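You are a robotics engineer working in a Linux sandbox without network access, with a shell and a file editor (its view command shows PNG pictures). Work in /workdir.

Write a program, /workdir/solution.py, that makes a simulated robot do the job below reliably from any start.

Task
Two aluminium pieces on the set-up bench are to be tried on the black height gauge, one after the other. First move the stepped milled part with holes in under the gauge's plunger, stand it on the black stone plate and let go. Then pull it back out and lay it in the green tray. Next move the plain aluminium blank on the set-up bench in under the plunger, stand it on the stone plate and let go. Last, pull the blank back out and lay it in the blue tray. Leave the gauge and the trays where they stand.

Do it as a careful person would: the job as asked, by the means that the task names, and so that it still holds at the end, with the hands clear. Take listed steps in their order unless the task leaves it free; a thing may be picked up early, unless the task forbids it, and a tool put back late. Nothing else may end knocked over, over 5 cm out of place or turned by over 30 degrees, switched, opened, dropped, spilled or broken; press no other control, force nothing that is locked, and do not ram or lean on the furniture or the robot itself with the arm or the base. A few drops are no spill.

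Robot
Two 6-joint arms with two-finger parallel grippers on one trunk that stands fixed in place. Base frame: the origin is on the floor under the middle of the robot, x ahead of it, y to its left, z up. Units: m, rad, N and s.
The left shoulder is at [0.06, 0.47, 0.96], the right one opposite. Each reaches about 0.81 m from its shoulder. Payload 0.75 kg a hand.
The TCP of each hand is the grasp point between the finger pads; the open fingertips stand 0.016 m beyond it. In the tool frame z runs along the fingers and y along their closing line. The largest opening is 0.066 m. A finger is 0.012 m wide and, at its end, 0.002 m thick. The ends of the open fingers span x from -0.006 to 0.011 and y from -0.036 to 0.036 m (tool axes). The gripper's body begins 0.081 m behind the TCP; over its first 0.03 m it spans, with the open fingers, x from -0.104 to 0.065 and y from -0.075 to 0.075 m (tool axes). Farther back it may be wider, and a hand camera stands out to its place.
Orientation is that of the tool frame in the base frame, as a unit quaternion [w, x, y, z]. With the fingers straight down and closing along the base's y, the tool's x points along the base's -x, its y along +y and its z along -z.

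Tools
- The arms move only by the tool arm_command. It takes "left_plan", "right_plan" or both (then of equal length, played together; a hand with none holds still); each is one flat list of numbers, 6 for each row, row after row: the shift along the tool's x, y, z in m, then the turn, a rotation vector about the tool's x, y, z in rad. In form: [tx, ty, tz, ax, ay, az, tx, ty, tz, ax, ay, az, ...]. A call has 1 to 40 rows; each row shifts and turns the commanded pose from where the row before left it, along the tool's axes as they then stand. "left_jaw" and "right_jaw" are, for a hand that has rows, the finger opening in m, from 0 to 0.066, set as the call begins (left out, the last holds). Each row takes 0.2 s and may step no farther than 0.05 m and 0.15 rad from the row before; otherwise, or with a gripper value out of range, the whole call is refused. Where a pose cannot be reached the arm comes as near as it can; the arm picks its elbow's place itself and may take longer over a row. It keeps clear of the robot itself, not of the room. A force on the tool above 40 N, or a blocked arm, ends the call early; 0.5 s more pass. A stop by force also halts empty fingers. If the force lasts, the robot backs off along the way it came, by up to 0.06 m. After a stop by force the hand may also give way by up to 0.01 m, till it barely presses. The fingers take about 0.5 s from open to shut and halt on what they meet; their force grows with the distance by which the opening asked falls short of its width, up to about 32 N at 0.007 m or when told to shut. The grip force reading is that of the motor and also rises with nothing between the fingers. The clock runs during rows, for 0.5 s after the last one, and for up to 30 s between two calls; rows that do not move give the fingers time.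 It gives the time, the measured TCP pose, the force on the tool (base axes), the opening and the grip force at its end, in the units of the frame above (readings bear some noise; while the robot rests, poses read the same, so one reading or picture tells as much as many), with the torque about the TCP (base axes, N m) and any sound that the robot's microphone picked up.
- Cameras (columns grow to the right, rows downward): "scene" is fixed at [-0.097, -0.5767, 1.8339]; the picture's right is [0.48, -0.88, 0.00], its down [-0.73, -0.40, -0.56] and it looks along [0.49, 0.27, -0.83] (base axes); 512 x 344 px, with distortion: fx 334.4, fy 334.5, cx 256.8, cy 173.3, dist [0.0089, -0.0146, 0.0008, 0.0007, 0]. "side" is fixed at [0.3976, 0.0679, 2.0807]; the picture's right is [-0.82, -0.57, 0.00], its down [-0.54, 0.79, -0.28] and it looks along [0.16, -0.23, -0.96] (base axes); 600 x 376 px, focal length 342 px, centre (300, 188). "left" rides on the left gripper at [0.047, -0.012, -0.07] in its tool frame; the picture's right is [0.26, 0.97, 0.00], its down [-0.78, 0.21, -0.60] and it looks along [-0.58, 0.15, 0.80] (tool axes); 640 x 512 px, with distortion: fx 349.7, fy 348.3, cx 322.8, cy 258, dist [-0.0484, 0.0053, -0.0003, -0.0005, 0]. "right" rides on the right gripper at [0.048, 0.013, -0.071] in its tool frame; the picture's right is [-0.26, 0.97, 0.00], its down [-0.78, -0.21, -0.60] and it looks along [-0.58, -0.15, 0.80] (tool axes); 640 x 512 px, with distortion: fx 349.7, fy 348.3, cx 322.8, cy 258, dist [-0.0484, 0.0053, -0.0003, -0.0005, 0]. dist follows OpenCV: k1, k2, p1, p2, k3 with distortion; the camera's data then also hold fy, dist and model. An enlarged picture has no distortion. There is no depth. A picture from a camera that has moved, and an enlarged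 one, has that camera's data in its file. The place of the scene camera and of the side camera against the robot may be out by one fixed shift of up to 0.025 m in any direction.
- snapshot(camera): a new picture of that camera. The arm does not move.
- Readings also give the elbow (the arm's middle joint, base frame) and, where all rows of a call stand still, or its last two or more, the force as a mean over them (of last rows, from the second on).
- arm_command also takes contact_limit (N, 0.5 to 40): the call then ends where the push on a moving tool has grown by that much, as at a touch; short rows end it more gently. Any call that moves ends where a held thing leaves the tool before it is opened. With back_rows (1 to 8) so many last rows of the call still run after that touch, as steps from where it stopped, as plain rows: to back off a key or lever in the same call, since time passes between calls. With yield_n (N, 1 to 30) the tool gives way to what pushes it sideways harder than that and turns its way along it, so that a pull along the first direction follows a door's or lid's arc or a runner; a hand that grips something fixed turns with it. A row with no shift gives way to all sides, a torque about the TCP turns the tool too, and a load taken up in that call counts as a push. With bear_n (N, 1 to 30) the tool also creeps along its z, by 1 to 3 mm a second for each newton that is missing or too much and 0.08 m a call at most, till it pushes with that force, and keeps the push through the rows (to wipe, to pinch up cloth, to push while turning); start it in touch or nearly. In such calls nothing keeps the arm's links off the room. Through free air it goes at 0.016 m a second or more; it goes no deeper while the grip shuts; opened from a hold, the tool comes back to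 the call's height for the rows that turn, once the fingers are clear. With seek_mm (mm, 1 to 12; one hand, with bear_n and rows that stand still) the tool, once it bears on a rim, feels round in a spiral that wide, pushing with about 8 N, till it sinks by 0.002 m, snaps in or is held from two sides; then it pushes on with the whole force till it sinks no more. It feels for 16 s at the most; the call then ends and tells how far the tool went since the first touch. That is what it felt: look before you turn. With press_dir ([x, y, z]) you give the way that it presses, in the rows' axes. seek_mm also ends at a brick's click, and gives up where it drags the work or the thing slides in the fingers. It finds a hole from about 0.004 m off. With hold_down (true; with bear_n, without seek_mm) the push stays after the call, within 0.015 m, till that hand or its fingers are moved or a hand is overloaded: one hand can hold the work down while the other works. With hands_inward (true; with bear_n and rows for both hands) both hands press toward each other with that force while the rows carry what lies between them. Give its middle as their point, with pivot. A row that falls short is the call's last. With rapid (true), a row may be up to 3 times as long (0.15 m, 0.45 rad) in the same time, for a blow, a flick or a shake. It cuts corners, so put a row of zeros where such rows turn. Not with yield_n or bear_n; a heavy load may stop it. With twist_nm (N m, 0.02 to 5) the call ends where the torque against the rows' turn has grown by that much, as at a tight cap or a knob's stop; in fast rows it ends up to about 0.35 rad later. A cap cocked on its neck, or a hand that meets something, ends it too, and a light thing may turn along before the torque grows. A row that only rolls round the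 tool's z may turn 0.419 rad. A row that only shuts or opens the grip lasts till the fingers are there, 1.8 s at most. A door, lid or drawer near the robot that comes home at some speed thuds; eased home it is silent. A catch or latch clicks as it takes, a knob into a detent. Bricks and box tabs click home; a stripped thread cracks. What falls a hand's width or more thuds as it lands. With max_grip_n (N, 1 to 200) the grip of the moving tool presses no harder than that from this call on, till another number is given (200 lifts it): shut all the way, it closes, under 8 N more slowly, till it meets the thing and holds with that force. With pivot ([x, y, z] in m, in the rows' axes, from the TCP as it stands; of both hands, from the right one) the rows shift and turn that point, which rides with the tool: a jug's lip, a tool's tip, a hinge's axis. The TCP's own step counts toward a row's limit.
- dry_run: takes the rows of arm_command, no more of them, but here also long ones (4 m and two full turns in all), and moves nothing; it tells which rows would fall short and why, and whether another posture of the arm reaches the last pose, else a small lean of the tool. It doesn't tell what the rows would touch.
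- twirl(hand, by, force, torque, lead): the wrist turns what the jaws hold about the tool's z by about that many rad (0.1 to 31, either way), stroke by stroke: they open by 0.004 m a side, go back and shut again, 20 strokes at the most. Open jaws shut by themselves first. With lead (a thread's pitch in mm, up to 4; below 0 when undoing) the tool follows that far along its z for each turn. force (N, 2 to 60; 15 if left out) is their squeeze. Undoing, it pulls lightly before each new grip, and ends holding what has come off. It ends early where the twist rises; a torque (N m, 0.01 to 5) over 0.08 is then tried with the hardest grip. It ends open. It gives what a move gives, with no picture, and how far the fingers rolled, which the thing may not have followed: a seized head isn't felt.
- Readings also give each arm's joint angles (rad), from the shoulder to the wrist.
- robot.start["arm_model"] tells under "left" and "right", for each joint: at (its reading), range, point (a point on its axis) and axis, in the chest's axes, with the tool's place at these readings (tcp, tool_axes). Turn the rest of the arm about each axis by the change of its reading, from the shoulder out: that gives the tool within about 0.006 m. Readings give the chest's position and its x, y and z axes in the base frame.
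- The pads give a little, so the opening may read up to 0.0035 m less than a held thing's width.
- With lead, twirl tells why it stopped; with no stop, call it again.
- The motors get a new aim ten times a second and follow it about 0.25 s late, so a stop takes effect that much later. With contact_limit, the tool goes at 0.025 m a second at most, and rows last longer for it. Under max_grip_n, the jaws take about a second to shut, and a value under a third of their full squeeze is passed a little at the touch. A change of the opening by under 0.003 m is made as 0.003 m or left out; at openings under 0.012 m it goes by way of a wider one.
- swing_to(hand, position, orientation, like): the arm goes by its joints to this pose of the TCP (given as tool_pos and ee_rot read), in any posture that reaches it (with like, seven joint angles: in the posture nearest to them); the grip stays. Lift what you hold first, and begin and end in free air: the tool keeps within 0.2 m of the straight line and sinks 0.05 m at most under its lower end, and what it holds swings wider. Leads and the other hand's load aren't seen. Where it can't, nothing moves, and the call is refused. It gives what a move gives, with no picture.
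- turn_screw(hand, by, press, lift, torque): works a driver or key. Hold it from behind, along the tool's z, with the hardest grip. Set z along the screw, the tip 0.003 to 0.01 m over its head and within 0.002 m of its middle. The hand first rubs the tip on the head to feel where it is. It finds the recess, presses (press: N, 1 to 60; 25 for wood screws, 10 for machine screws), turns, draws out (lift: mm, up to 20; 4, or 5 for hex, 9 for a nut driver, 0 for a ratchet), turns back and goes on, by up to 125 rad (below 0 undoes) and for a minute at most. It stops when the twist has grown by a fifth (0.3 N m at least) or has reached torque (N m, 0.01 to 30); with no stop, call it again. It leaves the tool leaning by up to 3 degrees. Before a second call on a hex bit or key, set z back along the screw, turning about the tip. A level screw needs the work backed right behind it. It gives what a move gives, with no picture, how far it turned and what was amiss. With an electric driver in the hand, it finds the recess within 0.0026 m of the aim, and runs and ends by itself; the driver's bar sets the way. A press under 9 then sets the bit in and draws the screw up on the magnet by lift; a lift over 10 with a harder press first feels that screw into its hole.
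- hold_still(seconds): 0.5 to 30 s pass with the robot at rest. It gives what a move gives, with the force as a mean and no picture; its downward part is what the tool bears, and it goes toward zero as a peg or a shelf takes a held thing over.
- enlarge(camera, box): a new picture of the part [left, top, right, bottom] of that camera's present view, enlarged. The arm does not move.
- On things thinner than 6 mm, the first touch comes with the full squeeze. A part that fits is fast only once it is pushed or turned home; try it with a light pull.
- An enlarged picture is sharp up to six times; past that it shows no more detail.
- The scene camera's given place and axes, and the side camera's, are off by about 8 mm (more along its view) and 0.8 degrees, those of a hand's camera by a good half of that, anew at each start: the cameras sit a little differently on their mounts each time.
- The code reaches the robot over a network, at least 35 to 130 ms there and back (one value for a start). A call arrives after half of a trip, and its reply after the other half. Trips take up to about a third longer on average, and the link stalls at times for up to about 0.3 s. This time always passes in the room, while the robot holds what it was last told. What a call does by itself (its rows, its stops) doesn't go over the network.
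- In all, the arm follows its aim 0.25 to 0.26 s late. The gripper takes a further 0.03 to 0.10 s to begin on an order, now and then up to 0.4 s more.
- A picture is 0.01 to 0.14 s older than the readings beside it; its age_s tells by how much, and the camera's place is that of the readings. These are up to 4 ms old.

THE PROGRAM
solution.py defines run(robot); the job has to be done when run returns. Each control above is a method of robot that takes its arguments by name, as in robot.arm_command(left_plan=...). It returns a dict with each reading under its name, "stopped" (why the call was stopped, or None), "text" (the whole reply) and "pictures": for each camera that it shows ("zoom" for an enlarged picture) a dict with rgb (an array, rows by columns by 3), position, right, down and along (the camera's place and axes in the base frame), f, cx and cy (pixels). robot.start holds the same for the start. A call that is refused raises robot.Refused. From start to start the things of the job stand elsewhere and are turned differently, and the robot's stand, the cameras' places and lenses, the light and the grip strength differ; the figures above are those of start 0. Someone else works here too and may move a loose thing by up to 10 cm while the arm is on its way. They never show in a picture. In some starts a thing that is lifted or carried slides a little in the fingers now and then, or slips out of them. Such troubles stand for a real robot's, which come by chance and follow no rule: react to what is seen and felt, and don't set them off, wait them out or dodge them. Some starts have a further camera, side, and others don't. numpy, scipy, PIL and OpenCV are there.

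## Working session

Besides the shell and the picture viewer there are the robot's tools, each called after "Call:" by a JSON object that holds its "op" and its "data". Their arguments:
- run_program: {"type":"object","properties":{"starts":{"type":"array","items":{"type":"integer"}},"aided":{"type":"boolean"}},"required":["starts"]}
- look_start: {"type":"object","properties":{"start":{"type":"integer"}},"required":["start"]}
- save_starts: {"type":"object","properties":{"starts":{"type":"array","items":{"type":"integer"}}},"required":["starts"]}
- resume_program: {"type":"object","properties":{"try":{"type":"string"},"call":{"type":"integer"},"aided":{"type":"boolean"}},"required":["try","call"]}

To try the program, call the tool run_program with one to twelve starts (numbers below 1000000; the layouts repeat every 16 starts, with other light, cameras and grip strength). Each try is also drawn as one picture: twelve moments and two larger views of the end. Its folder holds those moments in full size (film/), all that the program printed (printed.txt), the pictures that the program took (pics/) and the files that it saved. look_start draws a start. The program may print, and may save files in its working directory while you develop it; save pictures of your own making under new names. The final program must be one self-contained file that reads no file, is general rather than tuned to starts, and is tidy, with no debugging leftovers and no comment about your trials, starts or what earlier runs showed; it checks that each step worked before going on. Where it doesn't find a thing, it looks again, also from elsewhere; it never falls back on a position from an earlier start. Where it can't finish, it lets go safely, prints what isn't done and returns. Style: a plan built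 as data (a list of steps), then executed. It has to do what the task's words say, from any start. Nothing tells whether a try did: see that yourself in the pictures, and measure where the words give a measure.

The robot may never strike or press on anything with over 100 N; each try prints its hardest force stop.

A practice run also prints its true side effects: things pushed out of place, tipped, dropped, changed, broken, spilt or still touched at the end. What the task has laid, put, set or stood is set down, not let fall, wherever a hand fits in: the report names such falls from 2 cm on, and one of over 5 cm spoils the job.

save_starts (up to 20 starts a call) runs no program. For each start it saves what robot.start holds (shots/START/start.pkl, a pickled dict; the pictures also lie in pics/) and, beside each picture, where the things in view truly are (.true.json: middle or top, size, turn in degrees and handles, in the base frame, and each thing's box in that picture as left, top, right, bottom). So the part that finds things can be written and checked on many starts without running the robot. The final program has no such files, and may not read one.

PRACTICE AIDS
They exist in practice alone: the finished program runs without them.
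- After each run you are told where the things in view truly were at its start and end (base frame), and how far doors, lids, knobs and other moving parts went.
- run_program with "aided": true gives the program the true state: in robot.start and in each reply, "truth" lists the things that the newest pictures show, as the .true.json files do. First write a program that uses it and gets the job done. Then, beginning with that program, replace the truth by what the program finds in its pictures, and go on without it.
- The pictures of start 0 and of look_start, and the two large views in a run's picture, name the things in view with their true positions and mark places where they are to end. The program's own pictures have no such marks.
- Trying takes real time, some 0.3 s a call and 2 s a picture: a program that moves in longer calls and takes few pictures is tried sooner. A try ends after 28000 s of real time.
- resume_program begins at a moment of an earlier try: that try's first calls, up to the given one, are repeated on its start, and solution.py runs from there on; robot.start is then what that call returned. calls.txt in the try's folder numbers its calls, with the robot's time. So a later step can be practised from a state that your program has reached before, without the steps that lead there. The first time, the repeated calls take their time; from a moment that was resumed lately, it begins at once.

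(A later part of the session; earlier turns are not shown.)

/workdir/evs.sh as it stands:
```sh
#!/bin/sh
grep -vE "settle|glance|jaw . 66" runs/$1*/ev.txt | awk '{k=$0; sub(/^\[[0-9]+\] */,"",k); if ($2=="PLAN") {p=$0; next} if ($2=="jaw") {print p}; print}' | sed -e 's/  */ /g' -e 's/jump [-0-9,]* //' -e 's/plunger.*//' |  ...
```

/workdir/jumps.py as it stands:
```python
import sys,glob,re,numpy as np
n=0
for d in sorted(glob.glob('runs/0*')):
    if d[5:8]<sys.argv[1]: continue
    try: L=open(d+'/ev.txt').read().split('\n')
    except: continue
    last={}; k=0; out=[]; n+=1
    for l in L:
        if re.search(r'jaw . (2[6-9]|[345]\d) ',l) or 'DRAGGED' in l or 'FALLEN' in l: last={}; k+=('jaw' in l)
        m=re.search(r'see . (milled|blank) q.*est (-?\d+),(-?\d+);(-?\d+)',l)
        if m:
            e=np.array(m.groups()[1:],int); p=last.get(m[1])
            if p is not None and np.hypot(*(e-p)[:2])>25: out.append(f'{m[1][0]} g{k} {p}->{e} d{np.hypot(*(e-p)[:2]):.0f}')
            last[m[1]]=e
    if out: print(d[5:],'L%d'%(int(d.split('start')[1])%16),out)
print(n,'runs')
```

Call:
{"op": "run_program", "data": {"starts": [22,38,86,102,55,137], "aided": true}}

```text
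start 22: the program ran to its end; ended at 520 s after 188 calls; force stops 0; side effects: none; picture: runs/047_start22/film.png
truly, at the start (base frame, m): milled part middle [0.66, -0.198, 0.873], turned 180.0 degrees; gauge plate top [0.67, 0.077, 0.89], turned -90.0 degrees; green parts tray top [0.647, 0.454, 0.854], turned 175.0 degrees; aluminium blank middle [0.606, -0.421, 0.87], turned 2.0 degrees; blue blank tray top [0.69, -0.148, 0.854], turned -90.0 degrees; vise clamp switch middle [0.008, -0.591, 1.19], turned to -45.0 degrees (shut -45.0, open 45.0); gauge plunger middle [0.67, 0.077, 1.081], slid to -0.0 (shut 0.0, open 0.07); main switch middle [0.008, -0.591, 1.285], turned to 45.0 degrees (shut -45.0, open 45.0); gauge data button middle [0.67, 0.059, 1.044], slid to -0.0 (shut 0.0, open 0.002); height gauge middle [0.67, 0.112, 0.995], turned -90.0 degrees
truly, at the end (base frame, m): milled part middle [0.654, 0.461, 0.873], turned -154.0 degrees; gauge plate top [0.67, 0.077, 0.89], turned -90.0 degrees; green parts tray top [0.647, 0.454, 0.854], turned 175.0 degrees; aluminium blank middle [0.606, -0.421, 0.87], turned 2.0 degrees; blue blank tray top [0.69, -0.148, 0.854], turned -90.0 degrees; green parts tray middle [0.647, 0.454, 0.861], turned 175.0 degrees; vise clamp switch middle [0.008, -0.591, 1.19], turned to -45.0 degrees (shut -45.0, open 45.0); height gauge middle [0.67, 0.112, 0.995], turned -90.0 degrees; main switch middle [0.008, -0.591, 1.285], turned to 45.0 degrees (shut -45.0, open 45.0); gauge plunger middle [0.67, 0.077, 1.081], slid to -0.0 (shut 0.0, open 0.07); sanding block middle [0.89, 0.422, 0.865], turned -177.0 degrees; gauge data button middle [0.67, 0.059, 1.044], slid to -0.0 (shut 0.0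, open 0.002); job card pad middle [0.89, 0.562, 0.855], turned -90.0 degrees
truly, parts that move: vise clamp switch turns from -45 (shut) to 45 (open) degrees: -45 at the start, -45 to -45 on the way, -45 at the end; gauge plunger slides from 0 (shut) to 70 (open) mm: -0 at the start, -0 to 30.8 on the way, -0 at the end; main switch turns from -45 (shut) to 45 (open) degrees: 45 at the start, 45 to 45 on the way, 45 at the end; gauge data button slides from 0 (shut) to 2 (open) mm: -0 at the start, -0 to -0 on the way, -0 at the end; bench vise right jaw slides from 0 (shut) to 6 (open) mm: 0 at the start, 0 to 0 on the way, 0 at the end; bench vise left jaw slides from 0 (shut) to 6 (open) mm: 0 at the start, 0 to 0 on the way, 0 at the end; bench vise lever turns from -35 (shut) to 35 (open) degrees: 35 at the start, 35 to 35 on the way, 35 at the end

start 38: the program ran to its end; ended at 453 s after 158 calls; force stops 0; side effects: none; picture: runs/047_start38/film.png
truly, at the start (base frame, m): milled part middle [0.66, -0.198, 0.873], turned 180.0 degrees; gauge plate top [0.67, 0.077, 0.89], turned -90.0 degrees; green parts tray top [0.647, 0.454, 0.854], turned 175.0 degrees; aluminium blank middle [0.606, -0.421, 0.87], turned 2.0 degrees; blue blank tray top [0.69, -0.148, 0.854], turned -90.0 degrees; vise clamp switch middle [0.008, -0.591, 1.19], turned to -45.0 degrees (shut -45.0, open 45.0); gauge plunger middle [0.67, 0.077, 1.081], slid to -0.0 (shut 0.0, open 0.07); stop button middle [-0.045, -0.598, 1.105], slid to -0.0 (shut 0.0, open 0.004); emergency stop button middle [-0.045, -0.578, 1.02], slid to 0.0 (shut 0.0, open 0.008); main switch middle [0.008, -0.591, 1.285], turned to 45.0 degrees (shut -45.0, open 45.0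); height gauge middle [0.67, 0.112, 0.995], turned -90.0 degrees
truly, at the end (base frame, m): milled part middle [0.652, 0.455, 0.873], turned 144.0 degrees; gauge plate top [0.669, 0.077, 0.89], turned -90.0 degrees; green parts tray top [0.647, 0.454, 0.854], turned 175.0 degrees; aluminium blank middle [0.606, -0.421, 0.87], turned 2.0 degrees; blue blank tray top [0.69, -0.148, 0.854], turned -90.0 degrees; green parts tray middle [0.647, 0.454, 0.861], turned 175.0 degrees; start button middle [0.025, -0.598, 1.105], slid to -0.0 (shut 0.0, open 0.004); vise clamp switch middle [0.008, -0.591, 1.19], turned to -45.0 degrees (shut -45.0, open 45.0); height gauge middle [0.669, 0.112, 0.995], turned -90.0 degrees; main switch middle [0.008, -0.591, 1.285], turned to 45.0 degrees (shut -45.0, open 45.0); gauge plunger middle [0.669, 0.077, 1.081], slid to -0.0 (shut 0.0, open 0.07); sanding block middle [0.89, 0.422, 0.865], turned -177.0 degrees; emergency stop button middle [-0.045, -0.578, 1.02], slid to 0.0 (shut 0.0, open 0.008); job card pad middle [0.89, 0.562, 0.855], turned -90.0 degrees
truly, parts that move: vise clamp switch turns from -45 (shut) to 45 (open) degrees: -45 at the start, -45 to -45 on the way, -45 at the end; gauge plunger slides from 0 (shut) to 70 (open) mm: -0 at the start, -0 to 35.9 on the way, -0 at the end; stop button slides from 0 (shut) to 4 (open) mm: -0 at the start, -0 to -0 on the way, -0 at the end; emergency stop button slides from 0 (shut) to 8 (open) mm: 0 at the start, 0 to 0 on the way, 0 at the end; main switch turns from -45 (shut) to 45 (open) degrees: 45 at the start, 45 to 45 on the way, 45 at the end; gauge data button slides from 0 (shut) to 2 (open) mm: -0 at the start, -0 to -0 on the way, -0 at the end; bench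 vise right jaw slides from 0 (shut) to 6 (open) mm: 0 at the start, 0 to 0 on the way, 0 at the end; bench vise left jaw slides from 0 (shut) to 6 (open) mm: 0 at the start, 0 to 0 on the way, 0 at the end

start 86: the program ran to its end; ended at 632 s after 220 calls; force stops 0; side effects: none; picture: runs/047_start86/film.png
truly, at the start (base frame, m): milled part middle [0.66, -0.198, 0.873], turned 180.0 degrees; gauge plate top [0.67, 0.077, 0.89], turned -90.0 degrees; green parts tray top [0.647, 0.454, 0.854], turned 175.0 degrees; aluminium blank middle [0.606, -0.421, 0.87], turned 2.0 degrees; blue blank tray top [0.69, -0.148, 0.854], turned -90.0 degrees; vise clamp switch middle [0.008, -0.591, 1.19], turned to -45.0 degrees (shut -45.0, open 45.0); main switch middle [0.008, -0.591, 1.285], turned to 45.0 degrees (shut -45.0, open 45.0); emergency stop button middle [-0.045, -0.578, 1.02], slid to 0.0 (shut 0.0, open 0.008); work light switch middle [-0.098, -0.59, 1.19], turned to 45.0 degrees (shut -45.0, open 45.0); reset button middle [-0.115, -0.598, 1.105], slid to -0.0 (shut 0.0, open 0.004); gauge plunger middle [0.67, 0.077, 1.081], slid to -0.0 (shut 0.0, open 0.07); height gauge middle [0.67, 0.112, 0.995], turned -90.0 degrees
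truly, at the end (base frame, m): milled part middle [0.651, 0.457, 0.873], turned -156.0 degrees; gauge plate top [0.669, 0.077, 0.89], turned -90.0 degrees; green parts tray top [0.647, 0.453, 0.854], turned 175.0 degrees; aluminium blank middle [0.606, -0.421, 0.87], turned 2.0 degrees; blue blank tray top [0.69, -0.148, 0.854], turned -90.0 degrees; green parts tray middle [0.647, 0.453, 0.861], turned 175.0 degrees; start button middle [0.025, -0.598, 1.105], slid to -0.0 (shut 0.0, open 0.004); vise clamp switch middle [0.008, -0.591, 1.19], turned to -45.0 degrees (shut -45.0, open 45.0); height gauge middle [0.669, 0.112, 0.995], turned -90.0 degrees; main switch middle [0.008, -0.591, 1.285], turned to 45.0 degrees (shut -45.0, open 45.0); gauge plunger middle [0.669, 0.077, 1.081], slid to -0.0 (shut 0.0, open 0.07); sanding block middle [0.89, 0.422, 0.865], turned -177.0 degrees; gauge data button middle [0.669, 0.059, 1.044], slid to -0.0 (shut 0.0, open 0.002); job card pad middle [0.89, 0.562, 0.855], turned -90.0 degrees
truly, parts that move: vise clamp switch turns from -45 (shut) to 45 (open) degrees: -45 at the start, -45 to -45 on the way, -45 at the end; main switch turns from -45 (shut) to 45 (open) degrees: 45 at the start, 45 to 45 on the way, 45 at the end; emergency stop button slides from 0 (shut) to 8 (open) mm: 0 at the start, 0 to 0 on the way, 0 at the end; work light switch turns from -45 (shut) to 45 (open) degrees: 45 at the start, 45 to 45 on the way, 45 at the end; reset button slides from 0 (shut) to 4 (open) mm: -0 at the start, -0 to -0 on the way, -0 at the end; gauge plunger slides from 0 (shut) to 70 (open) mm: -0 at the start, -0 to 35 on the way, -0 at the end; gauge data button slides from 0 (shut) to 2 (open) mm: -0 at the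 start, -0 to -0 on the way, -0 at the end; bench vise right jaw slides from 0 (shut) to 6 (open) mm: 0 at the start, 0 to 0 on the way, 0 at the end
Setback: the left arm was held up: stopped in row 10 (left hand): the held thing left the tool; the commanded pose is now the measured one

start 102: the program ran to its end; ended at 524 s after 187 calls; force stops 0; side effects: none; picture: runs/047_start102/film.png
truly, at the start (base frame, m): milled part middle [0.66, -0.198, 0.873], turned 180.0 degrees; gauge plate top [0.67, 0.077, 0.89], turned -90.0 degrees; green parts tray top [0.647, 0.454, 0.854], turned 175.0 degrees; aluminium blank middle [0.606, -0.421, 0.87], turned 2.0 degrees; blue blank tray top [0.69, -0.148, 0.854], turned -90.0 degrees; start button middle [0.025, -0.598, 1.105], slid to -0.0 (shut 0.0, open 0.004); vise clamp switch middle [0.008, -0.591, 1.19], turned to -45.0 degrees (shut -45.0, open 45.0); main switch middle [0.008, -0.591, 1.285], turned to 45.0 degrees (shut -45.0, open 45.0); stop button middle [-0.045, -0.598, 1.105], slid to -0.0 (shut 0.0, open 0.004); emergency stop button middle [-0.045, -0.578, 1.02], slid to 0.0 (shut 0.0, open 0.008); work light switch middle [-0.098, -0.59, 1.19], turned to 45.0 degrees (shut -45.0, open 45.0); reset button middle [-0.115, -0.598, 1.105], slid to -0.0 (shut 0.0, open 0.004); program switch middle [-0.098, -0.59, 1.285], turned to -45.0 degrees (shut -45.0, open 45.0); gauge plunger middle [0.67, 0.077, 1.081], slid to -0.0 (shut 0.0, open 0.07); height gauge middle [0.67, 0.112, 0.995], turned -90.0 degrees
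truly, at the end (base frame, m): milled part middle [0.656, 0.457, 0.873], turned -154.0 degrees; gauge plate top [0.671, 0.076, 0.89], turned -90.0 degrees; green parts tray top [0.647, 0.454, 0.854], turned 175.0 degrees; aluminium blank middle [0.606, -0.421, 0.87], turned 2.0 degrees; blue blank tray top [0.69, -0.148, 0.854], turned -90.0 degrees; green parts tray middle [0.647, 0.454, 0.861], turned 175.0 degrees; start button middle [0.025, -0.598, 1.105], slid to -0.0 (shut 0.0, open 0.004); vise clamp switch middle [0.008, -0.591, 1.19], turned to -45.0 degrees (shut -45.0, open 45.0); height gauge middle [0.671, 0.111, 0.995], turned -90.0 degrees; main switch middle [0.008, -0.591, 1.285], turned to 45.0 degrees (shut -45.0, open 45.0); gauge plunger middle [0.671, 0.076, 1.081], slid to -0.0 (shut 0.0, open 0.07); sanding block middle [0.89, 0.422, 0.865], turned -177.0 degrees; stop button middle [-0.045, -0.598, 1.105], slid to -0.0 (shut 0.0, open 0.004); emergency stop button middle [-0.045, -0.578, 1.02], slid to 0.0 (shut 0.0, open 0.008); job card pad middle [0.89, 0.562, 0.855], turned -90.0 degrees
truly, parts that move: start button slides from 0 (shut) to 4 (open) mm: -0 at the start, -0 to -0 on the way, -0 at the end; vise clamp switch turns from -45 (shut) to 45 (open) degrees: -45 at the start, -45 to -45 on the way, -45 at the end; main switch turns from -45 (shut) to 45 (open) degrees: 45 at the start, 45 to 45 on the way, 45 at the end; stop button slides from 0 (shut) to 4 (open) mm: -0 at the start, -0 to -0 on the way, -0 at the end; emergency stop button slides from 0 (shut) to 8 (open) mm: 0 at the start, 0 to 0 on the way, 0 at the end; work light switch turns from -45 (shut) to 45 (open) degrees: 45 at the start, 45 to 45 on the way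, 45 at the end; reset button slides from 0 (shut) to 4 (open) mm: -0 at the start, -0 to -0 on the way, -0 at the end; program switch turns from -45 (shut) to 45 (open) degrees: -45 at the start, -45 to -45 on the way, -45 at the end

start 55: the program ran to its end; ended at 758 s after 213 calls; force stops 0; side effects: none; picture: runs/047_start55/film.png
truly, at the start (base frame, m): milled part middle [0.628, -0.15, 0.873], turned 180.0 degrees; gauge plate top [0.638, 0.125, 0.89], turned -90.0 degrees; green parts tray top [0.658, 0.42, 0.854], turned -90.0 degrees; aluminium blank middle [0.675, -0.326, 0.87], turned 21.0 degrees; blue blank tray top [0.658, -0.1, 0.854], turned -90.0 degrees; gauge plunger middle [0.638, 0.125, 1.081], slid to -0.0 (shut 0.0, open 0.07); gauge data button middle [0.638, 0.107, 1.044], slid to -0.0 (shut 0.0, open 0.002); height gauge middle [0.638, 0.16, 0.995], turned -90.0 degrees
truly, at the end (base frame, m): milled part middle [0.679, 0.185, 0.909], turned 120.0 degrees; gauge plate top [0.638, 0.125, 0.89], turned -90.0 degrees; green parts tray top [0.658, 0.42, 0.854], turned -90.0 degrees; aluminium blank middle [0.675, -0.326, 0.87], turned 21.0 degrees; blue blank tray top [0.658, -0.1, 0.854], turned -90.0 degrees; green parts tray middle [0.658, 0.42, 0.861], turned -90.0 degrees; gauge plunger middle [0.638, 0.125, 1.081], slid to -0.0 (shut 0.0, open 0.07)
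truly, parts that move: gauge plunger slides from 0 (shut) to 70 (open) mm: -0 at the start, -0 to 34.1 on the way, -0 at the end; gauge data button slides from 0 (shut) to 2 (open) mm: -0 at the start, -0 to -0 on the way, -0 at the end; bench vise right jaw slides from 0 (shut) to 6 (open) mm: 0 at the start, 0 to 0 on the way, 0 at the end; bench vise left jaw slides from 0 (shut) to 6 (open) mm: 0 at the start, 0 to 0 on the way, 0 at the end; bench vise lever turns from -35 (shut) to 35 (open) degrees: 35 at the start, 35 to 35 on the way, 35 at the end
Setback: the right arm was held up: stopped in row 14 (right hand): the held thing left the tool; the commanded pose is now the measured one
Setback: the milled part lies where no hand can carry it from
Setback: the milled part lies where no hand can carry it from
Setback: the milled part lies where no hand can carry it from
Setback: the milled part lies where no hand can carry it from
Setback: the milled part lies where no hand can carry it from
Setback: the milled part lies where no hand can carry it from
Setback: the milled part lies where no hand can carry it from
Setback: the milled part lies where no hand can carry it from
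Not done: lay the milled part in the green tray; stand the blank on the stone plate; move the blank in under the plunger and let go; pull the blank back out; lay the blank in the blue tray

start 137: the program ran to its end; ended at 426 s after 165 calls; force stops 0; side effects: none; picture: runs/047_start137/film.png
truly, at the start (base frame, m): milled part middle [0.644, -0.2, 0.873], turned -180.0 degrees; gauge plate top [0.654, 0.075, 0.89], turned -90.0 degrees; green parts tray top [0.609, 0.405, 0.854], turned 81.0 degrees; aluminium blank middle [0.665, -0.463, 0.87], turned 53.0 degrees; blue blank tray top [0.674, -0.15, 0.854], turned -90.0 degrees; start button middle [-0.025, -0.648, 1.105], slid to -0.0 (shut 0.0, open 0.004); gauge plunger middle [0.654, 0.075, 1.081], slid to -0.0 (shut 0.0, open 0.07); height gauge middle [0.654, 0.11, 0.995], turned -90.0 degrees; stop button middle [-0.095, -0.648, 1.105], slid to -0.0 (shut 0.0, open 0.004); emergency stop button middle [-0.095, -0.628, 1.02], slid to 0.0 (shut 0.0, open 0.008)
truly, at the end (base frame, m): milled part middle [0.607, 0.409, 0.873], turned -159.0 degrees; gauge plate top [0.652, 0.075, 0.89], turned -90.0 degrees; green parts tray top [0.609, 0.405, 0.854], turned 81.0 degrees; aluminium blank middle [0.665, -0.463, 0.87], turned 53.0 degrees; blue blank tray top [0.674, -0.15, 0.854], turned -90.0 degrees; green parts tray middle [0.609, 0.405, 0.861], turned 81.0 degrees; height gauge middle [0.652, 0.11, 0.995], turned -90.0 degrees; gauge plunger middle [0.652, 0.075, 1.081], slid to -0.0 (shut 0.0, open 0.07); start button middle [-0.025, -0.648, 1.105], slid to -0.0 (shut 0.0, open 0.004); vise clamp switch middle [-0.042, -0.641, 1.19], turned to -45.0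 degrees (shut -45.0, open 45.0)
truly, parts that move: start button slides from 0 (shut) to 4 (open) mm: -0 at the start, -0 to -0 on the way, -0 at the end; gauge plunger slides from 0 (shut) to 70 (open) mm: -0 at the start, -0 to 33.7 on the way, -0 at the end; stop button slides from 0 (shut) to 4 (open) mm: -0 at the start, -0 to -0 on the way, -0 at the end; emergency stop button slides from 0 (shut) to 8 (open) mm: 0 at the start, 0 to 0 on the way, 0 at the end; bench vise right jaw slides from 0 (shut) to 6 (open) mm: 0 at the start, 0 to 0 on the way, 0 at the end; bench vise lever turns from -35 (shut) to 35 (open) degrees: 35 at the start, 35 to 35 on the way, 35 at the end; gauge data button slides from 0 (shut) to 2 (open) mm: -0 at the start, -0 to -0 on the way, -0 at the end; bench vise left jaw slides from 0 (shut) to 6 (open) mm: 0 at the start, 0 to 0 on the way, 0 at the end
```

```bash
cd /workdir && cp -r src old3/src_v4 && ls && wc -l src/* && sh evs.sh 047_start55 | head -120
```

```text
all16.sh
an1.py
an2.py
an3.py
an4.py
an5.py
blind.py
cal.pkl
cl.py
dev.py
drop.py
e1.py
ed.py
ev.py
evs.sh
f1.py
f2.py
f3.py
f4.py
f5.py
f6.py
f7.py
flip.py
fresh.py
grid
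jumps.py
kin.py
m2.py
meas.py
mk.sh
mkx.py
mv.py
o1.txt
o2.txt
old
old2
old3
oldcases.py
p1.py
p10.py
p11.py
p12.py
p13.py
p14.py
p15.py
p16.py
p17.py
p18.py
p19.py
p2.py
p20.py
p21.py
p22.py
p23.py
p24.py
p3.py
p4.py
p5.py
p6.py
p7.py
p8.py
p9.py
pf.py
pics
push.py
pv.py
q1.py
rake.py
replay.py
runs
shots
show.py
solution.py
src
start0
summ.py
surv.py
t1.py
t10.py
t11.py
t12.py
t13.py
t2.py
t3.py
t4.py
t5.py
t6.py
t7.py
t8.py
t9.py
v
v1.py
vc.py
vd.py
vf.py
vg.py
vh.py
vk.py
vl.py
vm.py
vo.py
vp.py
vq.py
vr.py
vs.py
vt.py
vu.py
x.py
x.txt
x2.txt
   152 src/a_geometry.py
   273 src/b_shapes.py
   248 src/c_vision.py
   176 src/d_map.py
    16 src/e1.py
    24 src/e2.py
   195 src/e_arm.py
   410 src/f_plan.py
   678 src/g_job.py
    55 src/x0.py
    81 src/x1.py
    95 src/x2.py
   113 src/z_dev.py
  2516 total
[6] Done: bring the arms to rest
[8] found blue tray q0.91 scene 
[10] found gauge q0.81 scene est 0,0;0 
[14] found green tray q0.95 scene est 20,298;-90 
[27] found milled part q0.75 side est -11,-280;-90 true -10,-275;-90 z0.854 tilt0
[28] found blank q0.78 scene est 38,-450;-68 true 37,-451;-69 z0.850 tilt0
[28] Done: find the gauge, the trays and the pieces
[31] see r gauge q0.81 
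[33] see r gauge q0.75 
[35] see r milled q0.66 est -10,-275;-89 true -10,-275;-90 z0.854 tilt0 
[38] see r milled q0.66 est -9,-275;-89 true -10,-275;-90 z0.854 tilt0 
[35] PLAN milled Cr P0 c34 d30/25 h-8 b6 ga(-59,-51;31)
[42] jaw r 28 33.1
[45] STOP stopped in row 14 (right hand): the held thing left the tool; the commanded pose is now the measured one {} [1.087]
[46] Setback: the right arm was held up: stopped in row 14 (right hand): the held thing left the tool; the commanded pose is now the measure
[55] see l gauge q0.82 
[57] see l gauge q0.82 
[64] FALLEN True 5 est -32,-191;62 true -32,-191;61 z0.854 tilt0
[66] see r milled q0.72 est -32,-191;62 true -32,-191;61 z0.854 tilt0 
[69] see r milled q0.73 est -31,-192;62 true -32,-191;61 z0.854 tilt0 
[66] PLAN milled Cr P0 c35 d40/30 h0 b6 ga(-60,-51;31)
[76] jaw r 28 32.9
[90] see r milled q0.69 est -58,-48;31 true -57,-49;30 z0.890 tilt0 
[90] Done: stand the milled part on the stone plate
[94] see l gauge q0.81 
[99] see l gauge q0.81 
[90] PLAN milled Sr P24 c20 d16/16 h0 b22 ga(-15,-10;36)
[103] jaw l 24 12.4
[107] see r milled q0.72 est -58,-47;32 true -57,-49;30 z0.890 tilt0 
[110] see r milled q0.77 est -57,-47;32 true -57,-49;30 z0.890 tilt0 
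[107] PLAN milled Sr P24 c20 d16/16 h0 b22 ga(-15,-10;36)
[114] jaw r 28 33.1
[134] see r milled q0.59 est -13,-11;34 true -13,-11;35 z0.890 tilt0 
[134] Done: move the milled part in under the 
[138] see l milled q0.65 est -13,-10;35 true -13,-11;35 z0.890 tilt0 
[141] see l milled q0.76 est -13,-10;35 true -13,-11;35 z0.890 tilt0 
[138] PLAN milled Sl P0 c12 d18/18 h-8 b11 ga(-45,45;38)
[149] jaw l 28 32.7
[161] see l milled q0.69 est -47,45;39 true -46,44;37 z0.890 tilt0 
[161] Done: pull the milled part back out
[163] see l green q0.94 
[165] see l milled q0.70 est -47,45;39 true -46,44;37 z0.890 tilt0 
[169] see l milled q0.61 est 19,49;40 true 22,46;36 z0.890 tilt0 
[171] see l milled q0.69 est 21,48;38 true 22,46;36 z0.890 tilt0 
[174] see l milled q0.66 est 21,48;38 true 22,46;36 z0.890 tilt0 
[171] PLAN milled Ul P0 c60 d28/28 h-31 b43 ga(34,68;26)
[175] jaw l 1 0.1
[180] DRAGGED est 34,68;26
[182] see l milled q0.66 est 41,62;30 true 41,60;30 z0.890 tilt0 
[184] see l milled q0.60 est 42,62;30 true 41,60;30 z0.890 tilt0 
[184] Setback: the milled part lies where no hand can carry it from
[186] see l green q0.92 
[188] see l milled q0.62 est 42,62;30 true 41,60;30 z0.890 tilt0 
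[188] Setback: the milled part lies where no hand can carry it from
[190] see l green q0.92 
[192] see l milled q0.62 est 42,62;30 true 41,60;30 z0.890 tilt0 
[192] Setback: the milled part lies where no hand can carry it from
[194] see l green q0.92 
[196] see l milled q0.61 est 42,62;31 true 41,60;30 z0.890 tilt0 
[196] Setback: the milled part lies where no hand can carry it from
[198] see l green q0.93 
[200] see l milled q0.63 est 42,62;31 true 41,60;30 z0.890 tilt0 
[200] Setback: the milled part lies where no hand can carry it from
[202] see l green q0.93 
[204] see l milled q0.63 est 42,62;30 true 41,60;30 z0.890 tilt0 
[204] Setback: the milled part lies where no hand can carry it from
[206] see l green q0.93 
[208] see l milled q0.62 est 41,62;30 true 41,60;30 z0.890 tilt0 
[208] Setback: the milled part lies where no hand can carry it from
[210] see l green q0.93 
[212] see l milled q0.61 est 42,62;30 true 41,60;30 z0.890 tilt0 
[212] Setback: the milled part lies where no hand can carry it from
[213] Not done: lay the milled part in the green tray; stand the blank on the stone plate; move the blank in under the 
```

```bash
cd /workdir && python jumps.py 047 | head -60; python ev.py 047 | head -60
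```

```text
047_start55 L7 ['m g4 [-47  45  39]->[19 49 40] d66']
6 runs
== 047_start102 layout 6 187 calls 523.5 s
  [47]m Cr P0 c26 d30/25 h-15 b6 ga(-60,-50;60) | [89]m Sr P24 c12 d16/16 h0 b22 ga(-11,-14;50) | [122]m Sl P0 c22 d31/31 h90 b5 ga(0,-0;76) | OK:move | [141]see l milled q0.55 jump 0,1,-0 est 0,0;75 true 1,1;75 z0.890 tilt0 plunger 0.008 | [144]m Sl P0 c8 d28/29 h90 b5 ga(-44,38;83) | [168]m Cl P0 c1 d45/45 h90 b0 gr(-0,-0;-64) | OK:lay
== 047_start137 layout 9 165 calls 425.8 s
  [45]m Cr P0 c14 d30/30 h-7 b5 ga(-60,-50;60) | [91]m Sr P24 c8 d16/16 h0 b22 ga(-5,-11;66) | OK:move | [123]m Sr P0 c5 d18/19 h0 b22 ga(-52,22;68) | [126]settle r 1 err 3,-4,0 bend 0.42 pitch 0.55 F -20,-15,8 | [148]m Cl P0 c1 d45/45 h-90 b0 gr(-0,0;-68) | OK:lay
== 047_start22 layout 6 188 calls 520.5 s
  [39]see r milled q0.68 jump 2,-12,-4 est -22,-280;-89 true -10,-275;-90 z0.854 tilt0 | [43]see r milled q0.69 jump 1,-1,-1 est -21,-281;-90 true -10,-275;-90 z0.854 tilt0 | [47]m Cr P0 c27 d30/25 h-15 b6 ga(-60,-50;60) | [91]m Sr P24 c11 d16/16 h0 b22 ga(-11,-14;51) | [125]m Sl P0 c24 d28/29 h-90 b5 ga(0,-0;76) | [130]settle l 1 err 0,1,-6 bend 0.92 pitch 0.16 F -4,5,3 | OK:move | [148]m Sl P0 c8 d28/29 h-90 b5 ga(-44,38;83) | [171]m Cl P0 c1 d45/45 h-90 b0 gr(-0,0;-64) | OK:lay
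== 047_start38 layout 6 158 calls 452.6 s
  [44]m Cr P0 c26 d30/25 h-15 b6 ga(-60,-50;60) | [85]m Sr P24 c12 d16/16 h0 b22 ga(-11,-14;51) | OK:move | [117]m Sr P0 c7 d21/21 h0 b22 ga(-52,22;53) | [142]m Cl P0 c1 d45/45 h90 b0 gr(0,0;56) | OK:lay
== 047_start55 layout 7 213 calls 758.3 s
  [42]m Cr P0 c34 d30/25 h-8 b6 ga(-59,-51;31) | [45]STOP the held thing left the tool} [1.087] [1.087] | [64]FALLEN True 5 est -32,-191;62 true -32,-191;61 z0.854 tilt0 | [76]m Cr P0 c35 d40/30 h0 b6 ga(-60,-51;31) | [114]m Sr P24 c20 d16/16 h0 b22 ga(-15,-10;36) | OK:move | [149]m Sl P0 c12 d18/18 h-8 b11 ga(-45,45;38) | [169]see l milled q0.61 jump -53,41,-0 est 19,49;40 true 22,46;36 z0.890 tilt0 | [180]DRAGGED est 34,68;26 | [184]Setback: the milled part lies where no hand can carry it from | [188]Setback: the milled part lies where no hand can carry it from | [192]Setback: the milled part lies where no hand can carry it from | [196]Setback: the milled part lies where no hand can carry it from | [200]Setback: the milled part lies where no hand can carry it from | [204]Setback: the milled part lies where no hand can carry it from | [208]Setback: the milled part lies where no hand can carry it from | [212]Setback: the milled part lies where no hand can carry it from | [213]Not done: lay the milled part in the green tray; stand the blank on the stone plate; move the blank in under the plunger and let go; pull the blank ba
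== 047_start86 layout 6 220 calls 632.2 s
  [47]m Cr P0 c25 d30/25 h-15 b6 ga(-60,-50;60) | [92]m Sr P24 c12 d16/16 h0 b22 ga(-11,-14;50) | [124]m Sl P0 c23 d28/29 h-90 b5 ga(0,-0;75) | OK:move | [151]m Sl P0 c8 d28/29 h-90 b5 ga(-44,38;83) | [172]m Cl P0 c1 d45/45 h-90 b0 gr(0,0;-64) | [173]STOP the held thing left the tool} [0.969] [0.969] | [190]FALLEN True 5 est -40,33;79 true -38,34;79 z0.890 tilt0 | [200]m Cl P0 c1 d45/45 h-90 b0 gr(0,0;-64) | OK:lay
```

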